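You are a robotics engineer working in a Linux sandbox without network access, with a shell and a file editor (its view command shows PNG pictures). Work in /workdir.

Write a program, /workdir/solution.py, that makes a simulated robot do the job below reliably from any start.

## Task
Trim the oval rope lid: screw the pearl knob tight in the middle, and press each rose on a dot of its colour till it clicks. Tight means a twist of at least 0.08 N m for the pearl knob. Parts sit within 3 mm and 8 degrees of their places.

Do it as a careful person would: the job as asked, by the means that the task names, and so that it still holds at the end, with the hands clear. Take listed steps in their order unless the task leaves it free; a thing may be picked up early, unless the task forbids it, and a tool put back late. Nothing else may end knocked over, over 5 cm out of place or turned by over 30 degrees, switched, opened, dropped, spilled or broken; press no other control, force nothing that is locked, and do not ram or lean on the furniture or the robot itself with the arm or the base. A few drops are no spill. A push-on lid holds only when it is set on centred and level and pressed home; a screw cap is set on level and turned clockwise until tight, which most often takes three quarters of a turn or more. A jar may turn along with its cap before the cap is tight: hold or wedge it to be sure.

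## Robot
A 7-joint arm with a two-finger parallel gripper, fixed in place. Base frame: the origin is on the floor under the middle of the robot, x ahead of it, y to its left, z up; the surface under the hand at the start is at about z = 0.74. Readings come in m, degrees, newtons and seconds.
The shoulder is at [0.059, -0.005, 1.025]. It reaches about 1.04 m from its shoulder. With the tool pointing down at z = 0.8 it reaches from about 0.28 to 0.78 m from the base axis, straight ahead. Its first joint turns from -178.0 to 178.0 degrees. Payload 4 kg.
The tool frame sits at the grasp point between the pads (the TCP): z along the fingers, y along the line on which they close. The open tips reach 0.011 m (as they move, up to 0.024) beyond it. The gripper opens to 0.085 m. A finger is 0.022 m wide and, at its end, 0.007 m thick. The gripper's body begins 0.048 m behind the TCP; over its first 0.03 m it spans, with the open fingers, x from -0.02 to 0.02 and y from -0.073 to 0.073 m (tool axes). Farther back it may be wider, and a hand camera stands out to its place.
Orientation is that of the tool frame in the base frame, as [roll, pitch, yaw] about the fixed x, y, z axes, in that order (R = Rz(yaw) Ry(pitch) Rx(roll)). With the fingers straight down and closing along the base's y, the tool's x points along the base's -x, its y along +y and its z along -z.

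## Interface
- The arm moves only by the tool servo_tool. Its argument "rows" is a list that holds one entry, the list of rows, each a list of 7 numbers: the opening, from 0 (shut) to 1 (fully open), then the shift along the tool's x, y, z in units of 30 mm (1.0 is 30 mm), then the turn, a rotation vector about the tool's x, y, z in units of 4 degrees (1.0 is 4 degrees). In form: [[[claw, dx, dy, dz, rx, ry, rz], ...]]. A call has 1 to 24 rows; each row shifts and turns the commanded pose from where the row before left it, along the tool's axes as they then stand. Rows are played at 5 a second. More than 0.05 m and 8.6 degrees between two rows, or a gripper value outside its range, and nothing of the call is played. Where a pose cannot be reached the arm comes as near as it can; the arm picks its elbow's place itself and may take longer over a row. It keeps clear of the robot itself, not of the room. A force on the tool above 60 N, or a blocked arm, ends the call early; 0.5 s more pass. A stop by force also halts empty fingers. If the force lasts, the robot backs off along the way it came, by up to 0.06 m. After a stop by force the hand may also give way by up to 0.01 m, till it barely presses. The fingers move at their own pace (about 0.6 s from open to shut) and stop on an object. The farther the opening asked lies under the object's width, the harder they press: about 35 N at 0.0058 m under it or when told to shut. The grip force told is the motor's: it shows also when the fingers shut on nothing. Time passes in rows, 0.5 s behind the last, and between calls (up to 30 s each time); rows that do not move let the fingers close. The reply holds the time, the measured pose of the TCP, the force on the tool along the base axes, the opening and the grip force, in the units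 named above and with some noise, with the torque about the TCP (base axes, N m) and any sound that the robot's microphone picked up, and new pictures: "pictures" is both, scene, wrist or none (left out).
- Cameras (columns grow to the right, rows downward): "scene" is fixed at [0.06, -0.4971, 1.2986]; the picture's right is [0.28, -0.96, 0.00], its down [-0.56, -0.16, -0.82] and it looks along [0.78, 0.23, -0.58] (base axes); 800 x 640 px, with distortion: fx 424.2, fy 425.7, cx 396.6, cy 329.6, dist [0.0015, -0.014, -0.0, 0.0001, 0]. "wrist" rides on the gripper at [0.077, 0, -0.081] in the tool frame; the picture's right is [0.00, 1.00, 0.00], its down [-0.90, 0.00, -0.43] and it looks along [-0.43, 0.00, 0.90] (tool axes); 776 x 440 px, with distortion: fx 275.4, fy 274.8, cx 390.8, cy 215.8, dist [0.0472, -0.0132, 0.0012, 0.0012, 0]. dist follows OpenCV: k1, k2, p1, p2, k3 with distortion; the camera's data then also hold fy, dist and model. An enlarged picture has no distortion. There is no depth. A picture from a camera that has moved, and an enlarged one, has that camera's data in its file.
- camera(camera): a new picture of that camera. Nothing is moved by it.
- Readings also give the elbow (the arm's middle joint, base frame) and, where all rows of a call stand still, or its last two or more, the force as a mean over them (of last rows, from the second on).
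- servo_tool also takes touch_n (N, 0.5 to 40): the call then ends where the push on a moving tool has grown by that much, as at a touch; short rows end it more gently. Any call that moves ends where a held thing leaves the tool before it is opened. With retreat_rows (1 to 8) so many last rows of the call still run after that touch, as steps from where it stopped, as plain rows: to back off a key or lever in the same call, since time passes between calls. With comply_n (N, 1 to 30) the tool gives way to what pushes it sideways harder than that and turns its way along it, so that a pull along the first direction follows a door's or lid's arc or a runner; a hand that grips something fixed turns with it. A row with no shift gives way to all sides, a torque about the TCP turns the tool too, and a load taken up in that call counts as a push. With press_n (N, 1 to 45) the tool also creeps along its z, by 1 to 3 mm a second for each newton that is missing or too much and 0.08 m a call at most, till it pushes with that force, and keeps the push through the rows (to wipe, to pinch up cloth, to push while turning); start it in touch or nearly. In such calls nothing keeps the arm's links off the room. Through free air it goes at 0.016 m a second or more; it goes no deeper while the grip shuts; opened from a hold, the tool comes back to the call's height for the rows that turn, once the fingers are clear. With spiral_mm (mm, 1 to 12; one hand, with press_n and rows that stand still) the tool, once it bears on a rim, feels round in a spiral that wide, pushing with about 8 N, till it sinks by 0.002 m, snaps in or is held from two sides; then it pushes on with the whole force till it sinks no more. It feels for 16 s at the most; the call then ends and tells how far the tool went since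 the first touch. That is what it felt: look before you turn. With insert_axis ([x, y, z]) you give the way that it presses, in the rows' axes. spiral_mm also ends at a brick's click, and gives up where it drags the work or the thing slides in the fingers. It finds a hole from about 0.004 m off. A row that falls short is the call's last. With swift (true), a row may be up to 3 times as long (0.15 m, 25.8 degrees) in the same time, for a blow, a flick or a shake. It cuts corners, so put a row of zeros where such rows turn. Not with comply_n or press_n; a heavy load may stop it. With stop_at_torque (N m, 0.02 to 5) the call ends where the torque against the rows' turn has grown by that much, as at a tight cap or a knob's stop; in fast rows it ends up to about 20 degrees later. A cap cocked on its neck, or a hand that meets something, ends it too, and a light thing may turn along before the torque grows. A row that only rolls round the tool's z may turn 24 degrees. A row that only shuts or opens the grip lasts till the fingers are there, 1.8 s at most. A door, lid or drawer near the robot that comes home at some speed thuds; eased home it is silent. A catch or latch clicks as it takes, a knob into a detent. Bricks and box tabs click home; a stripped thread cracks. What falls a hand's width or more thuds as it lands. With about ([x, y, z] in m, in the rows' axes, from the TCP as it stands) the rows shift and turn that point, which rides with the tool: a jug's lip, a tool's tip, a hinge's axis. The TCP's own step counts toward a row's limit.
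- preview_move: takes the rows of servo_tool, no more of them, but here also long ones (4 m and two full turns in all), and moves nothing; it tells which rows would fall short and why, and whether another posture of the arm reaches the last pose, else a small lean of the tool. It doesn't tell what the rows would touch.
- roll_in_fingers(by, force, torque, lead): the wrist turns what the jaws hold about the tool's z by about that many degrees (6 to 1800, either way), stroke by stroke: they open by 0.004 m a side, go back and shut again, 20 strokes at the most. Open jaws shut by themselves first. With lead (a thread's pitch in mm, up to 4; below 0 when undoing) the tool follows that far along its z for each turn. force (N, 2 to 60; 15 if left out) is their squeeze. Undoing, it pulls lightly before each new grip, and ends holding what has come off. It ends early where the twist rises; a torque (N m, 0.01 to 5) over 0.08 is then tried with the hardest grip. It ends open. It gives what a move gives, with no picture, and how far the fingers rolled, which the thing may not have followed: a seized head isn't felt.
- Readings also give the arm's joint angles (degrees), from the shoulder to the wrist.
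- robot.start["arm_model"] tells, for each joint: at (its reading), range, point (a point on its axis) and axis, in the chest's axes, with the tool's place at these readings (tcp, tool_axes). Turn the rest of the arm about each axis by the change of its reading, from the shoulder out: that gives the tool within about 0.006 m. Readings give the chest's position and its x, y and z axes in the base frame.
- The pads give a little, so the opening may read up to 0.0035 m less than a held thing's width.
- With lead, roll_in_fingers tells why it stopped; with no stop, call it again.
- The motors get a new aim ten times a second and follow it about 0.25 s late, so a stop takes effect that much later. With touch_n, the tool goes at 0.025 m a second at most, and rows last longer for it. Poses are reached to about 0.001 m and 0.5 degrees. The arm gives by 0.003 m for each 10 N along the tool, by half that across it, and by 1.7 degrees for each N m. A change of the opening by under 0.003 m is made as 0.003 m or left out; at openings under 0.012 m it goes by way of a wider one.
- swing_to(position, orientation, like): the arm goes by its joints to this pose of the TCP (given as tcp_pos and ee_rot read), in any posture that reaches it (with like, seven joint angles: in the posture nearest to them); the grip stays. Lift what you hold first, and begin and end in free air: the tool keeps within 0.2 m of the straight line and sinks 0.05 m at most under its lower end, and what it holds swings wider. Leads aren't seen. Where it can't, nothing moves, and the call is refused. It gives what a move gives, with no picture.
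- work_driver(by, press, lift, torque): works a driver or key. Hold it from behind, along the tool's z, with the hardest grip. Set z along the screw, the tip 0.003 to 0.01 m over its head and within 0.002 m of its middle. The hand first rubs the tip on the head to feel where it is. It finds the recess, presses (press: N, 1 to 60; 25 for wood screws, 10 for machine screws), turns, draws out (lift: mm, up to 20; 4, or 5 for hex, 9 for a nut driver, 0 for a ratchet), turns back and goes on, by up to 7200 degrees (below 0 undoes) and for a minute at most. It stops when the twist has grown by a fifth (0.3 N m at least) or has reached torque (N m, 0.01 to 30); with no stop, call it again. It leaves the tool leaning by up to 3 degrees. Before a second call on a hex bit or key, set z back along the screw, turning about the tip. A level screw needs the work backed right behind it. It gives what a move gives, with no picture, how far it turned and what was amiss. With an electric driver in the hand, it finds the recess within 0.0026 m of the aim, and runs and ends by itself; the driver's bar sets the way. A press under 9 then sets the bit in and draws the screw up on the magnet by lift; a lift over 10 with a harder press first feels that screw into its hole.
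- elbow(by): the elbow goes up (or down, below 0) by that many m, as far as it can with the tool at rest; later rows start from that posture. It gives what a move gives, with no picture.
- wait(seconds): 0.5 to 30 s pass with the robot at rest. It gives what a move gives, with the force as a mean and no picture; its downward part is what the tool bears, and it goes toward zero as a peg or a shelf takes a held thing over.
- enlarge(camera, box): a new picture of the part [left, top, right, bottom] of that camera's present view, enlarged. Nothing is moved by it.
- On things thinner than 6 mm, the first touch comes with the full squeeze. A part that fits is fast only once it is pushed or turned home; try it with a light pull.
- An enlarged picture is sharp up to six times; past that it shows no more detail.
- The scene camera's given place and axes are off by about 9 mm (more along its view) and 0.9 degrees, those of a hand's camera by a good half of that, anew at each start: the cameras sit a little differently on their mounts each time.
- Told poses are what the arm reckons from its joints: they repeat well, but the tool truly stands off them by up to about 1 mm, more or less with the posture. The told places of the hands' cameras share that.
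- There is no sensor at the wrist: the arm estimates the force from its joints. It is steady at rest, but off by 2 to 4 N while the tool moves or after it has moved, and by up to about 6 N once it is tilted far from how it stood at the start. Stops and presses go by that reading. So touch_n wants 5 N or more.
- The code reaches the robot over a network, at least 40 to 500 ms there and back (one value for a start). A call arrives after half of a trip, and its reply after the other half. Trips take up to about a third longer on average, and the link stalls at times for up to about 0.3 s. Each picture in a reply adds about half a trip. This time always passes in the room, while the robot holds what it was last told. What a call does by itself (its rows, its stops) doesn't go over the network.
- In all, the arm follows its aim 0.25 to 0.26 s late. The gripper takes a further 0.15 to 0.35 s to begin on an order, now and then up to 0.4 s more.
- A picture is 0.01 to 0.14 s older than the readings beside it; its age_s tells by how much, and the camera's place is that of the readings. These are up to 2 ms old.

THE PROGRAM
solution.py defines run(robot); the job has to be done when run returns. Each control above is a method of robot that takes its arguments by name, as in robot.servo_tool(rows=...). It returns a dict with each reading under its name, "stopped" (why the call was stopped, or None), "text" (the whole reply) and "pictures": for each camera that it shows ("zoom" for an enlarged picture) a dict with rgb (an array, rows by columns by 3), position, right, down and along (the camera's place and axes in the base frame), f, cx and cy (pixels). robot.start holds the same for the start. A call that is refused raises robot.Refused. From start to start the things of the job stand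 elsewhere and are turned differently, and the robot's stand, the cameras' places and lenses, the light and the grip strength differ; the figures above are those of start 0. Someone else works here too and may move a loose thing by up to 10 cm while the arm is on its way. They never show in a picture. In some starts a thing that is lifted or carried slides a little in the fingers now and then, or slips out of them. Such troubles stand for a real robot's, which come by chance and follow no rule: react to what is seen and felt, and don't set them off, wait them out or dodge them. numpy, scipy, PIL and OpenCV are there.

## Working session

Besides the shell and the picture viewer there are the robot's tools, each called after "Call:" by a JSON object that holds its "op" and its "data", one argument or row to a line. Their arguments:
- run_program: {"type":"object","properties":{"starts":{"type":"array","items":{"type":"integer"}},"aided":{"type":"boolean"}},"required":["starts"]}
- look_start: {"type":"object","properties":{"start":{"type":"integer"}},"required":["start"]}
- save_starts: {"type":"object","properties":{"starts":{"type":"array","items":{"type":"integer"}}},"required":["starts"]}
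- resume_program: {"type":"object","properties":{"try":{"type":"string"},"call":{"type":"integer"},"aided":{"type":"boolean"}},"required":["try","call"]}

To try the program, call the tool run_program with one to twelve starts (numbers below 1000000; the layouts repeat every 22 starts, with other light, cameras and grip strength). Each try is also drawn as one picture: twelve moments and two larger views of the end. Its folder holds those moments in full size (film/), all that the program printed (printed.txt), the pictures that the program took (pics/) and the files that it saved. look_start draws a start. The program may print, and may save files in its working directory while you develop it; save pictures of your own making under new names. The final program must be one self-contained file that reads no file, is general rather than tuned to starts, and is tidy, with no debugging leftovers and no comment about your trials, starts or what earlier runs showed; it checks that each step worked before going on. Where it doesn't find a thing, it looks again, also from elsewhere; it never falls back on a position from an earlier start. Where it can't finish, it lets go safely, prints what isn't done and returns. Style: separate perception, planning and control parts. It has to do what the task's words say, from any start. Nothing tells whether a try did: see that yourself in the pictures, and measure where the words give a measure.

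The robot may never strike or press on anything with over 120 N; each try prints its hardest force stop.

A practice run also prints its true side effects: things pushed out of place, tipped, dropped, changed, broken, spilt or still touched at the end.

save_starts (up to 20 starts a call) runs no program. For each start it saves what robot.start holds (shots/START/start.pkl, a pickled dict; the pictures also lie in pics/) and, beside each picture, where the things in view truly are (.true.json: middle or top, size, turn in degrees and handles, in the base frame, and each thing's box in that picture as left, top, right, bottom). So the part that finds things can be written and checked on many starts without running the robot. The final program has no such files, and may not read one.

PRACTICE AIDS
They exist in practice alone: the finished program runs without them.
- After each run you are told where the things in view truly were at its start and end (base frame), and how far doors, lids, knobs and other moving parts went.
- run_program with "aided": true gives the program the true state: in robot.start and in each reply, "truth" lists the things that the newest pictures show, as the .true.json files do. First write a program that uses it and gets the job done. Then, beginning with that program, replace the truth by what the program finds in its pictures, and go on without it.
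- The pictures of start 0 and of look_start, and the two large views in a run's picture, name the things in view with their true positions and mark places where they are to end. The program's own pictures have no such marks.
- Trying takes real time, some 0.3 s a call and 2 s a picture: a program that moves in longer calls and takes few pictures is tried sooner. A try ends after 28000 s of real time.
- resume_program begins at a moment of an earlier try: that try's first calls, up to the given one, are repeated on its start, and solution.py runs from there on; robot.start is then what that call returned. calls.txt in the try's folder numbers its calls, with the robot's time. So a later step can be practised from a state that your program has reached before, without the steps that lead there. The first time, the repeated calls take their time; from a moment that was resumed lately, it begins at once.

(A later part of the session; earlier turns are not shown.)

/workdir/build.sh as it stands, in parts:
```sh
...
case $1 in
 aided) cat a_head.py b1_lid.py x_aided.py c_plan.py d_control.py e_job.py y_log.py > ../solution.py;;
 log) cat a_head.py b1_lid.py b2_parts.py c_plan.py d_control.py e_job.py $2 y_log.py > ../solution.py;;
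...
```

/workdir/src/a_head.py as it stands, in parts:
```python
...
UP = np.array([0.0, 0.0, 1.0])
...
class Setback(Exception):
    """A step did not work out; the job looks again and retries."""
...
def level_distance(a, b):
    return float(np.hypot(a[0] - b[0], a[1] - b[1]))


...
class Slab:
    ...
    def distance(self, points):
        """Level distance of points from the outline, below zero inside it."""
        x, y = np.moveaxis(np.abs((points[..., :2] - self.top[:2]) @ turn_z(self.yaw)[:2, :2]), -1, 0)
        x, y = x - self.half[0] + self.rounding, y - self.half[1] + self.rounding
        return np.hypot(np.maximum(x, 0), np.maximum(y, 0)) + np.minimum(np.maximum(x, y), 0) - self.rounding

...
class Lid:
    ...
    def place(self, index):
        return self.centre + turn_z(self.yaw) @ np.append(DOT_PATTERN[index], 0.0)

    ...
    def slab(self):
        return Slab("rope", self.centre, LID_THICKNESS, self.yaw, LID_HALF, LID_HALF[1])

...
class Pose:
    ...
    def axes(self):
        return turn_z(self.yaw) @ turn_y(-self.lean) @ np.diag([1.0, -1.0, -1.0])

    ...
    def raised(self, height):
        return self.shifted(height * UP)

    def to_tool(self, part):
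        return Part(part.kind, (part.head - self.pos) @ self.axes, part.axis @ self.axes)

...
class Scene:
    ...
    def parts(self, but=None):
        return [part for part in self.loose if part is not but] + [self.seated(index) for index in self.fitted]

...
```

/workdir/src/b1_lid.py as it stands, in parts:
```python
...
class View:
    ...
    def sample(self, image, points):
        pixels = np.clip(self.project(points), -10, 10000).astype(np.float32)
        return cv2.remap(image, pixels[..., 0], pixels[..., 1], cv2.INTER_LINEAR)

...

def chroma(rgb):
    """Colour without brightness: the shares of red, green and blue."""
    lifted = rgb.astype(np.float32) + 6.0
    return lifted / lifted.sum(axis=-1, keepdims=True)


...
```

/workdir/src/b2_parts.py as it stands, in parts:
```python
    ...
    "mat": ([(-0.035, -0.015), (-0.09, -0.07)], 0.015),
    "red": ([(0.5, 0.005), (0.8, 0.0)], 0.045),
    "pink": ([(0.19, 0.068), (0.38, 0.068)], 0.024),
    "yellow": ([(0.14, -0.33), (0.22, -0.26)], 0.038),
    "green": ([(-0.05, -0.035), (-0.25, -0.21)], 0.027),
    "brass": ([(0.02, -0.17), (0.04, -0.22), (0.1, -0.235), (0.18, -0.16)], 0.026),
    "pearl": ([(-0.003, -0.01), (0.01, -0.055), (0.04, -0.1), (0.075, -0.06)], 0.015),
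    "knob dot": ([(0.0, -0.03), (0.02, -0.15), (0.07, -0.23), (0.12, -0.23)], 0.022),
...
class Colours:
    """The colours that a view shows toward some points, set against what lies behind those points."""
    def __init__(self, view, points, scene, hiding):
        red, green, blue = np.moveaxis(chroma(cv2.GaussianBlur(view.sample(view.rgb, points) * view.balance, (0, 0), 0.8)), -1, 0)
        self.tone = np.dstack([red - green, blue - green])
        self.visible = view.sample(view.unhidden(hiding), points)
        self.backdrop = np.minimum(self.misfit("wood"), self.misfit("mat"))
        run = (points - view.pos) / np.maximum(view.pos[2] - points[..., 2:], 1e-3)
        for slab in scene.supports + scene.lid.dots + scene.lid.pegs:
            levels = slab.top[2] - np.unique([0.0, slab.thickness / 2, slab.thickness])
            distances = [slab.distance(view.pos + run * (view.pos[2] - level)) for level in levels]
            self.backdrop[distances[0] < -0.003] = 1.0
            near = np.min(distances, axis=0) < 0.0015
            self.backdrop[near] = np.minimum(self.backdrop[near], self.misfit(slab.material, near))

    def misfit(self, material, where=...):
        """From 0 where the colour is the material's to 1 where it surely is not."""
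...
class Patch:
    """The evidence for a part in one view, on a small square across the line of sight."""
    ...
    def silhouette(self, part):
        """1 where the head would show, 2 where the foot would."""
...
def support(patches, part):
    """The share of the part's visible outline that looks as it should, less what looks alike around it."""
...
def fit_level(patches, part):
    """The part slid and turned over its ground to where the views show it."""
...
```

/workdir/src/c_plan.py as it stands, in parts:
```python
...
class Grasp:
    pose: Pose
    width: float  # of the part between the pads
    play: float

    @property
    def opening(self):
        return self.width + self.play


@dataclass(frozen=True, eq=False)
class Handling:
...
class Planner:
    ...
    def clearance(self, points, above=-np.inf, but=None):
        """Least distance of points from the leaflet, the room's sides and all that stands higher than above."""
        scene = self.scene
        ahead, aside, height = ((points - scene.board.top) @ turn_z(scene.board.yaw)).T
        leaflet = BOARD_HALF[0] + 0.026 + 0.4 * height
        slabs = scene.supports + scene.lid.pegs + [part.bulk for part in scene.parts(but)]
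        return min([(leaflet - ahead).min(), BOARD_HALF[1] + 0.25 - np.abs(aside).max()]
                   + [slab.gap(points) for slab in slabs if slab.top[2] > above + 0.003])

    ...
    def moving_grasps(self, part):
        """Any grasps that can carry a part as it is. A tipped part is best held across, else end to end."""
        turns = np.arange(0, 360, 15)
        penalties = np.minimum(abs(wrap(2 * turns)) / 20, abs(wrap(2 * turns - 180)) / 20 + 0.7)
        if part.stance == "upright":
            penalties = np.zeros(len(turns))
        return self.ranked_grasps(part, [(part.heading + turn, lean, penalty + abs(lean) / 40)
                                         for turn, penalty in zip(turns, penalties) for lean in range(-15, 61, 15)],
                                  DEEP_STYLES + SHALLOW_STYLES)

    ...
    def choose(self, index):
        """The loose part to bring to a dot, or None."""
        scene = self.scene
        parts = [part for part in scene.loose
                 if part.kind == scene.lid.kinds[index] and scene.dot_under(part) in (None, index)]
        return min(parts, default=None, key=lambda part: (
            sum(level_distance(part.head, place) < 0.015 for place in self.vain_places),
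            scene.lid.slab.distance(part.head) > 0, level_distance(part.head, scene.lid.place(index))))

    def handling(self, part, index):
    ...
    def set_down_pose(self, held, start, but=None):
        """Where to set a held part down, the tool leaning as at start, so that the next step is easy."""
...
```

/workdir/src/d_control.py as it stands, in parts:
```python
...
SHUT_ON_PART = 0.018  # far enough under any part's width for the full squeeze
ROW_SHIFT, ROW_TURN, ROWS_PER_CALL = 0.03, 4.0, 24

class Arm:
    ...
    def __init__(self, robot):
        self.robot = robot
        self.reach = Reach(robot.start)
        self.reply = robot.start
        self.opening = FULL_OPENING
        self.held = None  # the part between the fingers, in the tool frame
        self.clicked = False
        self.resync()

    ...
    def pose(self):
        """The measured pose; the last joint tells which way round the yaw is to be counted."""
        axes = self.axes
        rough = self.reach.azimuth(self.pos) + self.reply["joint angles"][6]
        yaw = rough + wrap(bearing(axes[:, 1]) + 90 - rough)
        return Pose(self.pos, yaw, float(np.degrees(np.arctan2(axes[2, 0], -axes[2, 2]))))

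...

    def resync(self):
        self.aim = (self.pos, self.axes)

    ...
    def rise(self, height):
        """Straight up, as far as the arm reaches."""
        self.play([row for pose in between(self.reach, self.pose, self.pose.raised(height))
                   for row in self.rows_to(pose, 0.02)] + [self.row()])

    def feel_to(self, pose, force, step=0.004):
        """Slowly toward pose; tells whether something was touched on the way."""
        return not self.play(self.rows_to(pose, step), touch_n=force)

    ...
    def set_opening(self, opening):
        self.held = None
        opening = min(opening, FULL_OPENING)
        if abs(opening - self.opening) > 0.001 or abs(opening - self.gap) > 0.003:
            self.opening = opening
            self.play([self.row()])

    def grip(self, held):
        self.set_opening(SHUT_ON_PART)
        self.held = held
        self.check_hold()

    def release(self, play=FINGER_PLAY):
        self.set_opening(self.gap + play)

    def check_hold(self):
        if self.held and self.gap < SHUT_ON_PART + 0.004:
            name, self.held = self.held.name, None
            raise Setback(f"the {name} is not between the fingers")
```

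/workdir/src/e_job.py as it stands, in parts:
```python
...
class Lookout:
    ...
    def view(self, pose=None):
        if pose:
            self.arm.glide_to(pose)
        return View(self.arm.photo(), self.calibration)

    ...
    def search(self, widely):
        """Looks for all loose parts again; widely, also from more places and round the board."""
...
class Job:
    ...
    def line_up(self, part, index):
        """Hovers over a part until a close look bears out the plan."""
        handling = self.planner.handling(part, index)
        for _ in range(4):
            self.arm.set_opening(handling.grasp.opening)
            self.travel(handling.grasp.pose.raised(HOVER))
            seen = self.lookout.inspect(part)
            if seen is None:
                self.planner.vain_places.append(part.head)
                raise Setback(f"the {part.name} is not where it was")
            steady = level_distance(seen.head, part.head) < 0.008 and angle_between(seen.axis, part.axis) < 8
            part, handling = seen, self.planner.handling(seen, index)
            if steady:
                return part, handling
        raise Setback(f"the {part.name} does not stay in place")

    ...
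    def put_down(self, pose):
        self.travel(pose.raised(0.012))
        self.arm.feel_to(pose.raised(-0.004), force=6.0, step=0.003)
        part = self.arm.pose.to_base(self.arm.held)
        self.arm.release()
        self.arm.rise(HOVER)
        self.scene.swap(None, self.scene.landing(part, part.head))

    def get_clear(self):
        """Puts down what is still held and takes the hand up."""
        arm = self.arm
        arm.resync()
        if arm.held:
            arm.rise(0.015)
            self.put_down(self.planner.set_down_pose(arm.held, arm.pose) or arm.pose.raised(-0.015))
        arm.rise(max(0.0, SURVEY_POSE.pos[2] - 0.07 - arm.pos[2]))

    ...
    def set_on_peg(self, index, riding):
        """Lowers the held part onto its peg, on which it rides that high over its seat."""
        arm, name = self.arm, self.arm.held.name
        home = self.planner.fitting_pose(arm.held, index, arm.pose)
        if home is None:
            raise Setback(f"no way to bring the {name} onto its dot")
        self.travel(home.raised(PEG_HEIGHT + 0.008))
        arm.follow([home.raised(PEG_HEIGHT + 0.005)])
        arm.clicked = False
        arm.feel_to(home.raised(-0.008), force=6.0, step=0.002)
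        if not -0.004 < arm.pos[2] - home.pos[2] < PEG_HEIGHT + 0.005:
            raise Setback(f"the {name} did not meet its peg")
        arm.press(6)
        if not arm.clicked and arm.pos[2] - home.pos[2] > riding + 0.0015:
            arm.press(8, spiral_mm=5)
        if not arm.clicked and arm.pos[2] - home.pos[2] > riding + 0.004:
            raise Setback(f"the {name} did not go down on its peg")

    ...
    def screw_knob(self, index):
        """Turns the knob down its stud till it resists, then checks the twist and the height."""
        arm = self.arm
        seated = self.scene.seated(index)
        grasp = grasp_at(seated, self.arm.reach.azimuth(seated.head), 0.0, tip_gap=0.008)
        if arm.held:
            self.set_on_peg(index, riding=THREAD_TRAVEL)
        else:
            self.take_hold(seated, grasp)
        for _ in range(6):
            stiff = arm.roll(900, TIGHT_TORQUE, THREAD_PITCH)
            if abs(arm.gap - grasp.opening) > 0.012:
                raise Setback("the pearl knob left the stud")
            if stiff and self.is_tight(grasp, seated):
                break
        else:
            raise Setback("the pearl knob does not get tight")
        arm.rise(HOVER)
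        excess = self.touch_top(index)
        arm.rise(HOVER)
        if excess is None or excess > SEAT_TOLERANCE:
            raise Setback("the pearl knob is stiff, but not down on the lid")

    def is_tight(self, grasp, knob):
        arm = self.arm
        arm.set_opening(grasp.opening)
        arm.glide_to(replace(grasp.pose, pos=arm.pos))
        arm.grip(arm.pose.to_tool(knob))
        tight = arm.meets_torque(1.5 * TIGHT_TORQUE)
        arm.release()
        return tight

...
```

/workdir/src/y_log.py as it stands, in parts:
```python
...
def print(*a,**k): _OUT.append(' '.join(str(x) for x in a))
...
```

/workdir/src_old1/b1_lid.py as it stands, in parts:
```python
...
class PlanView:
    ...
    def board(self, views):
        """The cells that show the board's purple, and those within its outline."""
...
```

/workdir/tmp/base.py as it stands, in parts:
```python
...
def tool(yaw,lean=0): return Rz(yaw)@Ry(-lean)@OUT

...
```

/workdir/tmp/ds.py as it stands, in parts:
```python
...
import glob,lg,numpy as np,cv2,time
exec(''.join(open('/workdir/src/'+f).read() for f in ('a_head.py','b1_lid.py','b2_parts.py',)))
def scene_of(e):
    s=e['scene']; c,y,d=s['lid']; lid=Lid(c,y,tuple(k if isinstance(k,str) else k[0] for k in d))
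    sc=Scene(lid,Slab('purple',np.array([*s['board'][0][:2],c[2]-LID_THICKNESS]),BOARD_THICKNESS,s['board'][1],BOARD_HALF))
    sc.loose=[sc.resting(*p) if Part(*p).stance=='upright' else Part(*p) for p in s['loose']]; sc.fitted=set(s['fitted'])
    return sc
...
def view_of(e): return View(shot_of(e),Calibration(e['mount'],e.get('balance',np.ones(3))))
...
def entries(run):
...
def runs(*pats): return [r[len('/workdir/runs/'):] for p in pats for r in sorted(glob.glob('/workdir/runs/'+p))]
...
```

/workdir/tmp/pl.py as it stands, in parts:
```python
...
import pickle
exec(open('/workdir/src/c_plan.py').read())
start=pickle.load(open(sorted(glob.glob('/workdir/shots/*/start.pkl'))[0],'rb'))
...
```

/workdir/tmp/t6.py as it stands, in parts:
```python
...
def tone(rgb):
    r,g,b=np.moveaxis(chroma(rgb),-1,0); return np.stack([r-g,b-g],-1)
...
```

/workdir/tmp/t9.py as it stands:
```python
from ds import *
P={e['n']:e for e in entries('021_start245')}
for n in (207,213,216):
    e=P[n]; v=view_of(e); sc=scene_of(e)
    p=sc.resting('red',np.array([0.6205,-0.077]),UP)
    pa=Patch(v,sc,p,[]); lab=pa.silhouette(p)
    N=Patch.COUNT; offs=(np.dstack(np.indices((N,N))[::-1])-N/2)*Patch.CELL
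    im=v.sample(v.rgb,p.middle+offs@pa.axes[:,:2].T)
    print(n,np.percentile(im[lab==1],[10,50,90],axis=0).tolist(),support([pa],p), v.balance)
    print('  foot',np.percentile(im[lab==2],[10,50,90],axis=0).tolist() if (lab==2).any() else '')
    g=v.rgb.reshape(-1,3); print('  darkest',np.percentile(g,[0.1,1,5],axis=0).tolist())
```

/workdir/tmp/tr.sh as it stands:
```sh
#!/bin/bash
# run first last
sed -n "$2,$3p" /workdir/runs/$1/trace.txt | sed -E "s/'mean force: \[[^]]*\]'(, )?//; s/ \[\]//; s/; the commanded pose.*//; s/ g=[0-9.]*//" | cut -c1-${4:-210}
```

```bash
cd /workdir && f(){ grep -n "$2" runs/$1/trace.txt | cut -d: -f1; }; n=$(f 021_start72 "^#306 "); tmp/tr.sh 021_start72 $((n-22)) $((n+8)) 190 | sed -E "s/ q=\[[^]]*\]//"; echo; n=$(f 021_start75 "^#301 "); tmp/tr.sh 021_start75 $((n-16)) $((n+60)) 190 | grep -v "search" | sed -E "s/ q=\[[^]]*\]//"; echo;  n=$(f 021_start66 "^#172 "); tmp/tr.sh 021_start66 $((n-24)) $((n)) 190 | sed -E "s/ q=\[[^]]*\]//"
```

```text
   >handling [0.6194, -0.0874, 0.7834] yaw82 lean-30 w0.030 play0.016 -> [0.6182, -0.1027, 0.7852] yaw81 lean50
#291 t=663.6 take_hold/follow  p=[0.6193, -0.0877, 0.8116] F=[-0.1, -2.2, 1.7] T=0.16 o=0.0467 
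#292 t=665.7 take_hold/feel_to {'touch_n': 9.0} p=[0.6197, -0.0872, 0.7838] F=[3.0, 0.3, 0.8] T=-0.02 o=0.0467 
#293 t=666.9 take_hold/grip/set_opening  p=[0.6195, -0.0872, 0.7838] F=[2.6, 0.2, 0.8] T=0.0 o=0.0312
#294 t=668.2 lift/feel_to {'touch_n': 12.0} p=[0.6195, -0.0872, 0.7963] F=[-0.5, 0.3, 1.0] T=-0.03 o=0.0312 
#295 t=671.8 put_down/travel/follow  p=[0.6184, -0.1024, 0.7975] F=[0.2, -0.2, 1.5] T=0.04 o=0.0312 
#296 t=673.6 put_down/feel_to {'touch_n': 6.0} p=[0.6185, -0.1028, 0.7819] F=[-0.9, 1.0, 0.6] T=-0.12 o=0.0312 
#297 t=674.9 put_down/release/set_opening  p=[0.6185, -0.1028, 0.7819] F=[-1.0, 1.0, 0.1] T=-0.1 o=0.0472
#298 t=676.5 put_down/rise  p=[0.6191, -0.1022, 0.8225] F=[-1.0, 0.2, 0.3] T=-0.25 o=0.0472 
   >fitting_pose [0.6473, 0.1532, 0.8021] yaw5 lean12
   >handling [0.6184, -0.0903, 0.7858] yaw-10 lean12 w0.030 play0.016 -> None
#299 t=681.0 line_up/travel/follow  p=[0.6192, -0.0897, 0.8257] F=[-0.8, -1.2, 1.3] T=0.0 o=0.0472 
#300 line_up/inspect/view/photo camera
#301 line_up/inspect/enlarged/photo enlarge
   >inspect_part yellow upright [0.6201, -0.0922, 0.7765] h0 t0 from yellow upright [0.6204, -0.0906, 0.7765] h0 t0
   >fitting_pose [0.6473, 0.1532, 0.8021] yaw5 lean12
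   >handling [0.6182, -0.0919, 0.7858] yaw-10 lean12 w0.030 play0.016 -> None
#302 t=682.6 take_hold/follow  p=[0.6184, -0.0918, 0.8145] F=[1.3, -0.3, 1.6] T=-0.01 o=0.0472 
#303 t=684.7 take_hold/feel_to {'touch_n': 9.0} p=[0.6183, -0.0909, 0.7856] F=[2.4, -0.4, 0.3] T=0.14 o=0.0472 
#304 t=686.1 take_hold/grip/set_opening  p=[0.6188, -0.0913, 0.7865] F=[-0.3, -0.3, -1.5] T=0.16 o=0.0308
#305 t=687.4 lift/feel_to {'touch_n': 12.0} p=[0.6195, -0.0917, 0.8008] F=[2.2, -1.5, 1.1] T=-0.06 o=0.0232 
   >fitting_pose [0.6471, 0.1532, 0.8019] yaw5 lean12
#306 t=690.9 press_rose/_drop/set_on_peg/travel/follow  p=[0.6488, 0.1521, 0.8238] F=[1.3, -2.7, 6.3] T=0.06 o=0.022 
#307 t=691.8 press_rose/_drop/set_on_peg/travel/follow  p=[0.6499, 0.1519, 0.8232] F=[1.9, -1.3, 11.5] T=-0.05 o=0.022 
#308 t=692.8 press_rose/_drop/set_on_peg/travel/follow  p=[0.6498, 0.1519, 0.823] F=[5.1, -3.9, 15.2] T=-0.02 o=0.022 
#309 t=693.8 press_rose/_drop/set_on_peg/follow  p=[0.6498, 0.1515, 0.8225] F=[3.5, -6.6, 23.0] T=-0.02 o=0.0216 
Trying again: the yellow rose is not between the fingers
#310 t=696.6 recover/get_clear/rise  p=[0.6435, 0.1558, 0.912] F=[0.1, -0.7, -1.1] T=-0.06 o=0.0216 
#311 t=698.0 recover/search/set_opening  p=[0.6435, 0.1557, 0.9111] F=[-0.2, -0.1, -0.4] T=-0.03 o=0.0853 ['heard: thud']
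#312 t=699.7 recover/search/unfold_to  p=[0.5851, 0.1073, 1.0003] F=[1.7, -0.1, -0.6] T=-0.04 o=0.0853 
#313 t=700.7 recover/search/view/glide_to/follow  p=[0.5849, 0.1077, 1.0001] F=[0.6, 0.2, 0.5] T=-0.01 o=0.0853 

   >align_lid 1/1 d=[-0.4 -0.   0. ] 0.0
   >find_parts yellow upright [0.612, -0.0864, 0.7922] h0 t0
   >find_parts yellow upright [0.612, -0.0864, 0.7922] h0 t0
   >fitting_pose [0.6471, 0.0033, 0.8001] yaw1 lean2
   >handling [0.6122, -0.0865, 0.8001] yaw140 lean2 w0.030 play0.016 -> None
#294 t=688.1 line_up/set_opening  p=[0.5851, -0.3009, 1.0007] F=[0.2, -2.0, -1.7] T=0.28 o=0.0464
#295 t=693.4 line_up/travel/follow  p=[0.6121, -0.0869, 0.8404] F=[0.5, 0.1, 1.8] T=0.11 o=0.0464 
#296 line_up/inspect/view/photo camera
#297 line_up/inspect/enlarged/photo enlarge
   >inspect_part yellow upright [0.6116, -0.0863, 0.7922] h0 t0 from yellow upright [0.612, -0.0864, 0.7922] h0 t0
   >fitting_pose [0.6471, 0.0033, 0.8001] yaw1 lean2
   >handling [0.6114, -0.0861, 0.8001] yaw-40 lean2 w0.030 play0.016 -> None
#298 t=699.8 take_hold/travel/follow  p=[0.6117, -0.0873, 0.8455] F=[1.5, -0.3, -0.5] T=0.01 o=0.0464 
#299 t=701.4 take_hold/travel/follow  p=[0.612, -0.0869, 0.8402] F=[1.9, -1.6, 0.1] T=0.05 o=0.0464 
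#300 t=702.5 take_hold/follow  p=[0.6116, -0.0872, 0.8284] F=[2.1, -0.6, 0.6] T=0.01 o=0.0464 
#301 t=704.6 take_hold/feel_to {'touch_n': 9.0} p=[0.6127, -0.0874, 0.8129] F=[-0.9, 0.2, 1.9] T=0.24 o=0.0464 ["stopped in row 8: the force on the tool chang
Trying again: the fingers met something over the yellow rose
#302 t=707.5 recover/get_clear/rise  p=[0.6117, -0.0871, 0.9299] F=[0.7, 1.2, -0.9] T=-0.07 o=0.0464 
   >align_lid 1/1 d=[0.1 0.2 0. ] 0.0
   >find_parts yellow upright [0.6124, -0.0865, 0.7922] h0 t0
   >find_parts yellow upright [0.6124, -0.0865, 0.7922] h0 t0
   >fitting_pose [0.6455, 0.0035, 0.8015] yaw1 lean12
   >handling [0.6104, -0.0868, 0.8015] yaw10 lean12 w0.030 play0.007 -> None
#314 t=723.7 line_up/set_opening  p=[0.5855, -0.2997, 0.9993] F=[-0.2, -2.5, -1.7] T=0.46 o=0.0376
#315 t=726.8 line_up/travel/follow  p=[0.6102, -0.0856, 0.841] F=[1.1, -0.9, -0.7] T=0.12 o=0.0376 
#316 line_up/inspect/view/photo camera
#317 line_up/inspect/enlarged/photo enlarge
   >inspect_part yellow upright [0.6123, -0.0871, 0.7922] h0 t0 from yellow upright [0.6124, -0.0865, 0.7922] h0 t0
   >fitting_pose [0.6455, 0.0035, 0.8015] yaw1 lean12
   >handling [0.6104, -0.0874, 0.8015] yaw10 lean12 w0.030 play0.007 -> None
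#318 t=728.8 take_hold/follow  p=[0.6111, -0.0864, 0.8293] F=[0.3, -2.0, -1.1] T=0.22 o=0.0376 
#319 t=731.1 take_hold/feel_to {'touch_n': 9.0} p=[0.6107, -0.0866, 0.8098] F=[0.1, -0.4, -0.2] T=0.1 o=0.0376 ["stopped in row 8: the force on the tool change
Trying again: the fingers met something over the yellow rose
#320 t=733.9 recover/get_clear/rise  p=[0.6103, -0.0857, 0.9298] F=[0.3, -1.3, -0.2] T=0.13 o=0.0376 
   >align_lid 1/1 d=[0.1 0.  0. ] 0.0
   >find_parts yellow upright [0.6124, -0.0865, 0.7922] h0 t0
   >find_parts yellow upright [0.6124, -0.0865, 0.7922] h0 t0
   >fitting_pose [0.6455, 0.0035, 0.8015] yaw1 lean12
   >handling [0.6105, -0.0868, 0.8015] yaw10 lean12 w0.030 play0.007 -> None
#332 t=750.5 line_up/set_opening  p=[0.5843, -0.302, 0.9988] F=[-0.7, 0.1, -1.8] T=0.05 o=0.0376
#333 t=753.5 line_up/travel/follow  p=[0.6103, -0.0872, 0.8407] F=[1.1, -1.7, 0.3] T=-0.05 o=0.0376 
#334 line_up/inspect/view/photo camera
#335 line_up/inspect/enlarged/photo enlarge
   >inspect_part yellow upright [0.6126, -0.0869, 0.7922] h0 t0 from yellow upright [0.6124, -0.0865, 0.7922] h0 t0
   >fitting_pose [0.6455, 0.0035, 0.8015] yaw1 lean12
   >handling [0.6107, -0.0873, 0.8015] yaw10 lean12 w0.030 play0.007 -> None
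#336 t=756.1 take_hold/follow  p=[0.6103, -0.0884, 0.8285] F=[-0.6, -0.4, -0.3] T=0.03 o=0.0376 
#337 t=758.3 take_hold/feel_to {'touch_n': 9.0} p=[0.6102, -0.089, 0.8009] F=[-1.9, -2.7, 2.3] T=0.22 o=0.0372 
#338 t=759.6 take_hold/grip/set_opening  p=[0.61, -0.0876, 0.8009] F=[-1.1, -0.5, 0.0] T=0.01 o=0.0308
#339 t=760.8 lift/feel_to {'touch_n': 12.0} p=[0.6093, -0.0883, 0.8125] F=[0.3, -1.5, -1.9] T=-0.03 o=0.0308 
   >fitting_pose [0.6448, 0.0035, 0.8009] yaw1 lean12
#340 t=763.1 press_rose/_drop/set_on_peg/travel/follow  p=[0.6442, 0.0028, 0.8175] F=[0.8, -0.1, -1.0] T=0.06 o=0.0308 
#341 t=764.1 press_rose/_drop/set_on_peg/follow  p=[0.6449, 0.0022, 0.8145] F=[0.4, -1.1, 0.1] T=0.13 o=0.0308 
#342 t=766.9 press_rose/_drop/set_on_peg/feel_to {'touch_n': 6.0} p=[0.6451, 0.0037, 0.8021] F=[0.9, 1.2, 0.8] T=-0.02 o=0.0308 ["stopped in row 10: the force on 

   >fitting_pose [0.6071, -0.1405, 0.8024] yaw46 lean12
   >handling [0.6015, -0.1564, 0.8024] yaw40 lean12 w0.030 play0.016 -> None
#154 t=449.1 line_up/set_opening  p=[0.5855, -0.4016, 0.9985] F=[1.0, -0.3, 0.3] T=0.16 o=0.0461
#155 t=452.4 line_up/travel/follow  p=[0.6017, -0.1562, 0.8414] F=[1.2, -0.6, -0.5] T=0.23 o=0.0461 
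#156 line_up/inspect/view/photo camera
#157 line_up/inspect/enlarged/photo enlarge
   >inspect_part red upright [0.6035, -0.155, 0.7931] h0 t0 from red upright [0.603, -0.1551, 0.7931] h0 t0
   >fitting_pose [0.6071, -0.1405, 0.8024] yaw46 lean12
   >handling [0.6028, -0.1531, 0.8024] yaw-70 lean12 w0.030 play0.016 -> None
#158 t=457.4 take_hold/travel/follow  p=[0.6031, -0.1531, 0.8422] F=[1.2, -0.3, 0.0] T=0.01 o=0.0461 
#159 t=458.4 take_hold/follow  p=[0.6033, -0.1537, 0.8294] F=[1.0, 1.6, 1.4] T=0.07 o=0.0461 
#160 t=460.6 take_hold/feel_to {'touch_n': 9.0} p=[0.6034, -0.1534, 0.8018] F=[0.5, 1.2, 2.2] T=0.46 o=0.0461 
#161 t=462.1 take_hold/grip/set_opening  p=[0.6036, -0.1532, 0.8018] F=[0.9, 1.1, 1.8] T=0.47 o=0.0317
#162 t=463.4 lift/feel_to {'touch_n': 12.0} p=[0.6042, -0.153, 0.8139] F=[0.6, 1.1, 0.3] T=0.08 o=0.0317 
   >fitting_pose [0.607, -0.1388, 0.8018] yaw-14 lean12
#163 t=466.5 press_rose/_drop/set_on_peg/travel/follow  p=[0.6077, -0.1392, 0.8189] F=[2.3, -2.7, -0.4] T=0.21 o=0.0317 
#164 t=467.5 press_rose/_drop/set_on_peg/follow  p=[0.6073, -0.1391, 0.8153] F=[0.6, -1.7, -0.7] T=0.25 o=0.0317 
#165 t=469.9 press_rose/_drop/set_on_peg/feel_to {'touch_n': 6.0} p=[0.6077, -0.139, 0.808] F=[1.4, -0.2, 0.9] T=0.15 o=0.0317 ["stopped in row 7: the force o
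#166 t=471.7 press_rose/_drop/set_on_peg/press {'press_n': 6} p=[0.6081, -0.1394, 0.8077] F=[1.1, -0.1, 5.3] T=0.14 o=0.0317
#167 t=486.2 press_rose/_drop/set_on_peg/press {'press_n': 8, 'spiral_mm': 5} p=[0.6101, -0.1424, 0.8013] F=[0.5, -0.1, 0.8] T=0.09 o=0.0317 ['the tool went s
#168 t=488.0 press_rose/press_till_click/press {'press_n': 15} p=[0.6103, -0.1426, 0.8012] F=[-1.4, 0.9, 14.1] T=0.1 o=0.0317
#169 t=489.9 press_rose/press_till_click/press {'press_n': 25} p=[0.6097, -0.1425, 0.8007] F=[-1.7, 0.7, 22.6] T=0.08 o=0.0312
#170 t=491.7 press_rose/press_till_click/press {'press_n': 35} p=[0.6089, -0.1417, 0.7982] F=[-1.7, 1.5, 33.2] T=0.05 o=0.03
#171 t=493.6 press_rose/press_till_click/press {'press_n': 45} p=[0.6085, -0.1408, 0.7971] F=[-0.8, 1.3, 44.0] T=0.08 o=0.0305
#172 t=495.4 press_rose/press_till_click/press {'press_n': 45} p=[0.6079, -0.1403, 0.7966] F=[0.2, -0.4, 44.2] T=0.04 o=0.0305
```

```bash
cd /workdir && cat > tmp/slide.py <<'E'
import re,glob,sys
for f in sorted(sum([glob.glob(f'/workdir/runs/{p}*/trace.txt') for p in sys.argv[1:]],[])):
    home=None; out=[]
    for l in open(f):
        m=re.search(r'>fitting_pose \[([^]]*)\]',l)
        if m: home=[float(x) for x in m.group(1).split(',')]
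        m=re.search(r'p=\[([^]]*)\]',l)
        if not m: continue
        p=[float(x) for x in m.group(1).split(',')]
        if 'set_on_peg/feel_to' in l: out.append(('K' if 'screw' in l else '')+f'{(p[2]-home[2])*1000:.0f}')
        elif 'set_on_peg/press' in l and 'spiral' in l: out[-1]+=f's{(p[2]-home[2])*1000:.0f}'
        elif 'snap' in l and out: out[-1]+='*'
        if 'left the tool' in l: out.append('SLIP')
    print(f.split('/')[-2],' '.join(out))
E
python3 tmp/slide.py 018 019 020 021
```

```text
018_start224 K7s7 6s-0 7s2* 1* 1* 1 5s2* 1*
018_start227 K6s6 1* 1* 2* 5s1* 1* 2*
018_start24 SLIP K7s6 7s2* 1* SLIP 8s2* 1* 6s2* 2*
018_start247 K6s5 6s0 6s1* 1* 1* 1* 6s1*
018_start33 K6s6 6s0 1* 2* 2* 0 5s1*
018_start440 K6s6 6s0 5s1* 7s1 2* 2* 6s1*
018_start51 K6s6 6s0 4s2* 6s2* 1* 7s1* 1*
020_start1 K7 2* 2* 7s0 5* 2* 7s2*
020_start2 K7 6* 1* 1* 2* 5* 6*
020_start4 K6 2* 1* 1* 7s0 2* 5s1*
020_start7 K7 1* 1* 1* 6s1* 6s1* 1*
020_start8 K7 8s0 1* 5 2* SLIP 1* 6*
021_start245 K7 6s1 2* 6s1* SLIP 5* 2*
021_start66 K7 6s-0 6s-0* 1* 6** 5s0*
021_start69 SLIP 1* SLIP 7s0 6s-0 1* 2* 1*
021_start71 K7 5* 4s-1* 1* 4s-1* 1* 6s1*
021_start72 SLIP K7 6* 2* 2* 5* 7s1* 6s1*
021_start75 K6 2* 7* 2* 6s1* 6s1* 1*
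021_start76 K8s7 1* 6* 2* 7s1* 1* 1*
021_start77 K7 2* 2* 1* 7s2* SLIP 7s0 2*
```

```bash
cd /workdir && cat > tmp/ed.py <<'E'
def sub(f,a,b):
    f='/workdir/src/'+f; s=open(f).read(); assert s.count(a)==1,(f,a,s.count(a))
    open(f,'w').write(s.replace(a,b))
E
cd tmp && python3 t2.py '018*' '021*' > t2.before 2>&1 &
cd /workdir/tmp && python3 t5.py '018*' > t5.before 2>&1; wait; tail -14 /workdir/tmp/t2.before | cut -c1-180; tail -5 /workdir/tmp/t5.before | cut -c1-200; cat /workdir/tmp/t5.py
```

```text
021_start71 301 yellow truth False got True 0.6743623
021_start77 184 red truth False got False 0.0
021_start77 361 yellow truth False got True 0.75592923
021_start77 372 yellow truth False got True 0.76929784
knob tipped 29 mean [-0.24  0.26 30.89  0.78  0.18] std [1.080e+00 1.200e+00 6.356e+01 1.100e-01 1.000e-02] maxerr 3.3 maxang 175.0 minsup 0.42
knob upright 24 mean [-0.63  0.69  0.    0.82  0.17] std [0.96 0.92 0.   0.05 0.01] maxerr 3.3 maxang 0.0 minsup 0.65
pink askew 2 mean [ 1.43  1.56 21.    0.83  0.19] std [0.27 0.09 4.   0.02 0.01] maxerr 2.3 maxang 25.0 minsup 0.81
pink tipped 1 mean [ 1.97 -0.92 52.78  0.85  0.22] std [0. 0. 0. 0. 0.] maxerr 2.2 maxang 53.0 minsup 0.85
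pink upright 37 mean [0.08 0.64 0.27 0.85 0.19] std [0.95 1.07 1.62 0.03 0.01] maxerr 2.7 maxang 10.0 minsup 0.77
red askew 1 mean [ 0.16 -0.93 21.    0.65  0.19] std [0. 0. 0. 0. 0.] maxerr 0.9 maxang 21.0 minsup 0.65
red tipped 7 mean [ 0.13  0.91 50.89  0.66  0.21] std [8.500e-01 8.400e-01 5.117e+01 7.000e-02 1.000e-02] maxerr 2.2 maxang 155.0 minsup 0.57
red upright 38 mean [0.03 0.58 0.   0.77 0.19] std [0.91 0.95 0.   0.07 0.02] maxerr 2.8 maxang 0.0 minsup 0.45
yellow tipped 7 mean [-3.900e-01 -3.000e-02  5.937e+01  7.100e-01  2.100e-01] std [1.260e+00 1.780e+00 6.451e+01 6.000e-02 1.000e-02] maxerr 3.5 maxang 160.0 minsup 0.6
yellow upright 44 mean [-0.17  0.29  0.    0.74  0.19] std [0.92 0.73 0.   0.11 0.01] maxerr 2.8 maxang 0.0 minsup 0.39
('pink', True) 51 min [0.79 0.25 0.24] max [0.86 0.83 5.88]
('red', False) 24 min [-0.29 -0.56  2.19] max [0.61 0.58 8.58]
('red', True) 78 min [0.27 0.   0.06] max [0.68 0.67 7.05]
('yellow', False) 78 min [-0.91 -0.91  1.46] max [ 0.41 -0.04  8.69]
('yellow', True) 24 min [0.37 0.18 0.83] max [0.7  0.62 6.12]
from ds import *
ims=[];R={}
for run in runs(*sys.argv[1:]):
    for e in entries(run):
        if e['name']!='enlarge' or 'review' not in e['tag']: continue
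        v=view_of(e); sc=scene_of(e); lid,c=align_lid(v,sc.lid,sc.free_dots,sc.parts()); sc.set_up(lid,sc.board)
        T=truth(e)
        for i in range(7):
            part=sc.seated(i); pa=[Patch(v,sc,part,[sc.seated(o) for o in sc.fitted-{i}])]
            seen=fit_level(pa,part); s=support(pa,seen); there=any(level_distance(p.head,part.head)<0.005 for p in T)
            R.setdefault((part.kind,there),[]).append((s,support(pa,part),level_distance(seen.head,part.head)*1000))
            if i==0 or (there and s<0.4): ims.append((s,show(v,pa[0],part,[seen],f'{run[4:]} {e["n"]} s{s:.2f}')))
for k,a in sorted(R.items()): a=np.array(a); print(k,len(a),'min',a.min(0).round(2),'max',a.max(0).round(2))
ims.sort(key=lambda t:t[0]); lg.sheet([i[1] for i in ims[:12]],'/workdir/tmp/m.png',4,400)
```

```bash
cd /workdir/tmp && python3 - <<'E'
from ed import sub
sub('b1_lid.py','''def chroma(rgb):
    """Colour without brightness: the shares of red, green and blue."""
    lifted = rgb.astype(np.float32) + 6.0
''','''def chroma(rgb, lift=6.0):
    """Colour without brightness: the shares of red, green and blue. The lift calms the grain of dark pixels."""
    lifted = rgb.astype(np.float32) + lift
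''')
sub('b2_parts.py','''        red, green, blue = np.moveaxis(chroma(cv2.GaussianBlur(view.sample(view.rgb, points) * view.balance, (0, 0), 0.8)), -1, 0)
''','''        rgb = cv2.GaussianBlur(view.sample(view.rgb, points) * view.balance, (0, 0), 0.8)
        red, green, blue = np.moveaxis(chroma(rgb, lift=2.0), -1, 0)
''')
sub('b2_parts.py','''"red": ([(0.5, 0.005), (0.8, 0.0)], 0.045)''','''"red": ([(0.52, 0.005), (0.92, 0.0)], 0.045)''')
sub('b2_parts.py','''"pink": ([(0.19, 0.068), (0.38, 0.068)], 0.024)''','''"pink": ([(0.19, 0.068), (0.42, 0.072)], 0.024)''')
E
cat > t11.py <<'E'
# tone statistics of true parts by brightness
from ds import *
import matplotlib
R={}
for run in runs(*sys.argv[1:]):
    for e in entries(run):
        if e['name']!='enlarge' or 'line_up' not in e['tag']: continue
        v=view_of(e); sc=scene_of(e); tool=v.shot.tool
        part=min(sc.loose,key=lambda p:level_distance(p.head,tool.pos))
        pa=Patch(v,sc,part,sc.parts(but=part)); got=fit_level([pa],part)
        if support([pa],got)<0.0: continue
        N=Patch.COUNT; offs=(np.dstack(np.indices((N,N))[::-1])-N/2)*Patch.CELL
        pts=part.middle+offs@pa.axes[:,:2].T; C=Colours(v,pts,sc,[]); S=v.sample(v.rgb,pts).sum(-1)
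        lab=pa.silhouette(got)
        for k,m in enumerate(part.materials):
            mask=cv2.erode(np.uint8(lab==k+1),np.ones((7,7)))>0
            if mask.sum()>20: R.setdefault(m,[]).append(np.c_[S[mask],C.tone[mask],C.misfit(m)[mask]][::5])
for m,a in R.items():
    a=np.vstack(a)
    for lo,hi in ((0,25),(25,50),(50,100),(100,200),(200,400),(400,800)):
        b=a[(a[:,0]>=lo)&(a[:,0]<hi)]
        if len(b)>50: print(m,lo,hi,len(b),np.percentile(b[:,1],[10,50,90]).round(2),np.percentile(b[:,2],[10,50,90]).round(2),'misfit',b[:,3].mean().round(2))
E
sed -i '/import matplotlib/d' t11.py; python3 t11.py '018*' '021*'
```

```text
pearl 50 100 398 [0.05 0.07 0.09] [-0.13 -0.05 -0.01] misfit 0.3
pearl 100 200 2712 [0.06 0.08 0.1 ] [-0.13 -0.09 -0.04] misfit 0.26
pearl 200 400 9985 [0.04 0.05 0.08] [-0.12 -0.1  -0.07] misfit 0.08
pearl 400 800 10681 [-0.    0.02  0.04] [-0.09 -0.06 -0.02] misfit 0.01
brass 50 100 594 [0.15 0.17 0.18] [-0.22 -0.19 -0.17] misfit 0.02
brass 100 200 625 [0.15 0.16 0.19] [-0.24 -0.19 -0.15] misfit 0.06
brass 200 400 1482 [0.08 0.11 0.14] [-0.25 -0.24 -0.21] misfit 0.0
brass 400 800 2215 [0.01 0.05 0.08] [-0.24 -0.21 -0.15] misfit 0.03
red 0 25 8695 [0.54 0.63 0.71] [-0.02 -0.    0.02] misfit 0.01
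red 25 50 9511 [0.62 0.73 0.79] [-0.01  0.    0.01] misfit 0.01
red 50 100 6312 [0.67 0.77 0.83] [-0.01 -0.    0.01] misfit 0.02
red 100 200 1300 [0.53 0.75 0.82] [-0.01 -0.    0.01] misfit 0.06
red 200 400 108 [0.08 0.71 0.74] [-0.01  0.    0.11] misfit 0.28
pink 0 25 390 [0.35 0.39 0.45] [0.04 0.06 0.08] misfit 0.05
pink 25 50 2448 [0.32 0.36 0.44] [0.05 0.07 0.09] misfit 0.04
pink 50 100 6295 [0.29 0.33 0.41] [0.06 0.07 0.09] misfit 0.01
pink 100 200 7743 [0.3  0.34 0.39] [0.06 0.07 0.08] misfit 0.0
pink 200 400 2356 [0.27 0.31 0.36] [0.07 0.08 0.08] misfit 0.0
pink 400 800 146 [0.08 0.16 0.27] [0.07 0.07 0.08] misfit 0.36
yellow 0 25 942 [0.19 0.24 0.31] [-0.26 -0.22 -0.16] misfit 0.22
yellow 25 50 5775 [0.18 0.21 0.27] [-0.32 -0.28 -0.24] misfit 0.04
yellow 50 100 9721 [0.17 0.2  0.25] [-0.34 -0.31 -0.27] misfit 0.02
yellow 100 200 6768 [0.17 0.2  0.24] [-0.34 -0.33 -0.29] misfit 0.04
yellow 200 400 1454 [0.12 0.17 0.21] [-0.35 -0.33 -0.27] misfit 0.05
yellow 400 800 93 [0.02 0.04 0.08] [-0.36 -0.32 -0.25] misfit 0.51
green 25 50 308 [-0.32 -0.28 -0.21] [-0.29 -0.26 -0.21] misfit 0.36
green 50 100 445 [-0.28 -0.24 -0.16] [-0.27 -0.23 -0.15] misfit 0.13
green 100 200 281 [-0.36 -0.29 -0.23] [-0.3  -0.26 -0.2 ] misfit 0.45
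green 200 400 276 [-0.36 -0.31 -0.26] [-0.31 -0.25 -0.21] misfit 0.5
```

```bash
cd /workdir/tmp && python3 - <<'E'
from ed import sub
sub('b2_parts.py','''(0.92, 0.0)]''','''(0.85, 0.0)]''')
sub('b2_parts.py','''"yellow": ([(0.14, -0.33), (0.22, -0.26)], 0.038)''','''"yellow": ([(0.14, -0.335), (0.19, -0.32), (0.245, -0.245)], 0.036)''')
sub('b2_parts.py','''(-0.25, -0.21)], 0.027)''','''(-0.32, -0.27)], 0.027)''')
sub('b2_parts.py','''(0.04, -0.1), (0.075, -0.06)], 0.015)''','''(0.045, -0.105), (0.085, -0.075)], 0.015)''')

sub('d_control.py','''        self.held = None  # the part between the fingers, in the tool frame
''','''        self.held = None  # the part between the fingers, in the tool frame
        self.held_gap = 0.0
''')
sub('d_control.py','''    def resync(self):
''','''    @property
    def squeezing(self):
        return self.reply["gripper_force"] > 2.0

    def resync(self):
''')
sub('d_control.py','''        self.held = held
        self.check_hold()
''','''        self.held, self.held_gap, self.clicked = held, self.gap, False
        self.check_hold()
''')
sub('d_control.py','''        if self.held and self.gap < SHUT_ON_PART + 0.004:
            name, self.held = self.held.name, None
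            raise Setback(f"the {name} is not between the fingers")
''','''        """Notices when the held part is gone, or has slid so far that the tips have only its top."""
        part = self.held
        if part and not self.squeezing:
            self.held = None
            raise Setback(f"the {part.name} is not between the fingers")
        if part and self.gap < self.held_gap - 0.004:
            self.held, self.held_gap = replace(part, head=part.head - TIP_SLIDE * UP @ self.axes), self.gap
            raise Setback(f"the {part.name} has slid in the fingers")
''')
sub('d_control.py','''ROW_SHIFT, ROW_TURN,''','''TIP_SLIDE = 0.018  # how far a part sinks in the grip before the opening shows it
ROW_SHIFT, ROW_TURN,''')
sub('e_job.py','''        if arm.held:
            arm.rise(0.015)
            self.put_down(self.planner.set_down_pose(arm.held, arm.pose) or arm.pose.raised(-0.015))
''','''        if arm.held and not arm.clicked:
            arm.rise(0.015)
            self.put_down(self.planner.set_down_pose(arm.held, arm.pose) or arm.pose.raised(-0.015))
        elif arm.squeezing:
            arm.release()
''')
sub('e_job.py','''        """Puts down what is still held and takes the hand up."""''','''        """Puts down a loose part that is still held, lets go of a fixed one, and takes the hand up."""''')
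sub('e_job.py','''        arm.clicked = False
        arm.feel_to(home.raised(-0.008)''','''        arm.feel_to(home.raised(-0.008)''')
sub('e_job.py','''self.is_tight(grasp, seated):''','''self.is_tight(grasp):''')
sub('e_job.py','''    def is_tight(self, grasp, knob):''','''    def is_tight(self, grasp):''')
sub('e_job.py','''        arm.grip(arm.pose.to_tool(knob))
''','''        arm.set_opening(SHUT_ON_PART)
''')
sub('e_job.py','''        """Hovers over a part until a close look bears out the plan."""
        handling = self.planner.handling(part, index)
''','''        """Hovers over a part until a close look bears out the plan.
        A part on the board that keeps showing from afar, but not in the hand's shadow, is taken as it showed."""
        handling = self.planner.handling(part, index)
''')
sub('e_job.py','''            if seen is None:
                self.planner.vain_places.append(part.head)
''','''            if seen is None:
                if self.planner.times_missed(part) >= 2 and self.scene.board.distance(part.middle) < 0.02:
                    return part, handling
                self.planner.vain_places.append(part.head)
                self.planner.vain_grasps.append(handling.grasp.pose)
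''')
sub('c_plan.py','''        return min(parts, default=None, key=lambda part: (
            sum(level_distance(part.head, place) < 0.015 for place in self.vain_places),
            scene.lid.slab.distance(part.head) > 0, level_distance(part.head, scene.lid.place(index))))
''','''        return min(parts, default=None, key=lambda part: (self.times_missed(part), scene.lid.slab.distance(part.head) > 0,
                                                          level_distance(part.head, scene.lid.place(index))))

    def times_missed(self, part):
        return sum(level_distance(part.head, place) < 0.015 for place in self.vain_places)
''')
sub('c_plan.py','''        turns = np.arange(0, 360, 15)
        penalties''','''        along_edges = self.scene.board.yaw - part.heading + np.arange(0, 360, 90)
        turns = np.append(np.arange(0, 360, 15), along_edges)
        penalties''')
sub('c_plan.py','''BOARD_HALF[0] + 0.026 +''','''BOARD_HALF[0] + 0.028 +''')
E
(python3 t2.py '018*' '021*' > t2.after 2>&1 ; python3 t5.py '018*' > t5.after 2>&1) & python3 t3.py '018*' 2>&1 | cut -c1-200; wait; grep -c . t2.before t2.after; grep "got False" t2.before | wc -l;  grep "got False" t2.after; tail -10 t2.after | sed 's/std.*maxerr/maxerr/' | cut -c1-180; diff t5.before t5.after; python3 t9.py | grep -v "^ "
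```

```text
018_start224 3 12 kpprryy minsup 0.66 t6.2  
018_start224 169 2 yy minsup 0.65 t1.2  
018_start224 172 1 y minsup 0.71 t0.9  [array([ 0.717, -0.225,  0.776])]
018_start224 175 2 yy minsup 0.67 t1.2  
018_start227 3 9 kpprryy minsup 0.65 t5.1  
018_start227 149 5 pyy minsup 0.64 t1.9  
018_start227 152 3 py minsup 0.64 t1.5  [array([ 0.665, -0.431,  0.776])]
018_start227 155 2 py minsup 0.68 t1.2  [array([0.632, 0.281, 0.776])]
018_start24 3 9 kpprryy minsup 0.70 t5.3  
018_start24 36 8 kpprryy minsup 0.71 t3.3  
018_start24 39 8 kpprry minsup 0.69 t3.3  [array([ 0.671, -0.527,  0.776])]
018_start24 42 7 kpprryy minsup 0.69 t3.1  
018_start247 3 11 kpprryy minsup 0.72 t6.1  
018_start33 3 8 kpprryy minsup 0.65 t5.0 ['red upright d4 a0 s0.65'] 
018_start33 194 2 pr minsup 0.61 t1.4 ['pink upright d4 a0 s0.77', 'red upright d5 a0 s0.61'] 
018_start33 197 2 pr minsup 0.52 t1.3  
018_start33 200 2 pr minsup 0.45 t1.3 ['pink upright d4 a0 s0.69', 'red upright d4 a0 s0.45'] 
018_start440 3 8 kpprryy minsup 0.68 t5.0  
018_start440 128 4 ppyy minsup 0.67 t1.8  
018_start440 131 4 ppyy minsup 0.70 t2.0  
018_start440 134 3 ppy minsup 0.67 t1.5  [array([0.669, 0.107, 0.776])]
018_start51 3 7 kpprryy minsup 0.65 t4.3  
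018_start51 30 7 kppryy minsup 0.64 t2.9 ['knob tipped d1 a157 s0.83'] [array([0.552, 0.089, 0.776])]
018_start51 33 8 kpprry minsup 0.64 t3.1 ['knob tipped d2 a157 s0.79'] [array([ 0.665, -0.431,  0.776])]
018_start51 36 6 kpprry minsup 0.66 t2.6 ['knob tipped d1 a162 s0.85'] [array([0.632, 0.281, 0.776])]
[[1.63461283 0.        ]
 [2.9562056  0.51247085]]
t2.before:30
t2.after:19
14
018_start440 123 pink truth False got False 0.0
021_start77 184 red truth False got False 0.0
knob tipped 29 mean [-0.22  0.25 30.99  0.77  0.19] maxerr 3.5 maxang 175.0 minsup 0.44
knob upright 24 mean [-0.65  0.68  0.    0.83  0.18] maxerr 3.4 maxang 0.0 minsup 0.62
pink askew 2 mean [ 1.37  1.41 21.    0.83  0.22] maxerr 2.1 maxang 25.0 minsup 0.8
pink tipped 1 mean [ 1.75 -0.92 52.08  0.86  0.22] maxerr 2.0 maxang 52.0 minsup 0.86
pink upright 37 mean [0.07 0.63 0.27 0.85 0.2 ] maxerr 2.7 maxang 10.0 minsup 0.77
red askew 1 mean [ 0.28 -1.11 21.    0.69  0.21] maxerr 1.1 maxang 21.0 minsup 0.69
red tipped 7 mean [ 0.16  0.84 50.95  0.77  0.23] maxerr 2.2 maxang 156.0 minsup 0.63
red upright 49 mean [-0.02  0.22  0.    0.76  0.2 ] maxerr 3.1 maxang 0.0 minsup 0.52
yellow tipped 7 mean [-2.800e-01 -2.000e-02  5.893e+01  7.600e-01  2.500e-01] maxerr 3.3 maxang 160.0 minsup 0.67
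yellow upright 44 mean [-0.12  0.31  0.    0.79  0.2 ] maxerr 2.7 maxang 0.0 minsup 0.63
1,8c1,8
< ('knob', False) 1 min [0.16 0.01 4.47] max [0.16 0.01 4.47]
< ('knob', True) 50 min [0.02 0.03 0.51] max [ 0.2   0.12 11.92]
< ('pink', False) 51 min [-1.   -0.96  3.48] max [ 0.82  0.64 70.52]
< ('pink', True) 51 min [0.79 0.25 0.24] max [0.86 0.83 5.88]
< ('red', False) 24 min [-0.29 -0.56  2.19] max [0.61 0.58 8.58]
< ('red', True) 78 min [0.27 0.   0.06] max [0.68 0.67 7.05]
< ('yellow', False) 78 min [-0.91 -0.91  1.46] max [ 0.41 -0.04  8.69]
< ('yellow', True) 24 min [0.37 0.18 0.83] max [0.7  0.62 6.12]
---
> ('knob', False) 1 min [0.15 0.   4.11] max [0.15 0.   4.11]
> ('knob', True) 50 min [0.02 0.02 0.58] max [ 0.2   0.12 14.24]
> ('pink', False) 51 min [-1.   -0.96  3.28] max [ 0.83  0.65 70.52]
> ('pink', True) 51 min [0.8  0.26 0.12] max [0.88 0.84 5.84]
> ('red', False) 24 min [-0.29 -0.56  1.92] max [0.67 0.63 8.58]
> ('red', True) 78 min [0.58 0.17 0.  ] max [0.73 0.71 7.64]
> ('yellow', False) 78 min [-0.92 -0.92  0.76] max [0.62 0.11 8.69]
> ('yellow', True) 24 min [0.51 0.3  0.81] max [0.72 0.64 6.01]
207 [[11.0, 0.0, 0.0], [17.0, 1.0, 1.0], [43.0, 23.0, 15.5]] 0.5615149 [0.91712955 1.         1.1438396 ]
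213 [[21.0, 0.0, 0.0], [28.0, 1.0, 1.0], [48.0, 29.0, 22.0]] 0.73121476 [0.91712955 1.         1.1438396 ]
216 [[47.0, 0.0, 0.0], [93.0, 5.0, 4.0], [142.0, 41.0, 33.0]] 0.7889175 [0.91712955 1.         1.1438396 ]
```

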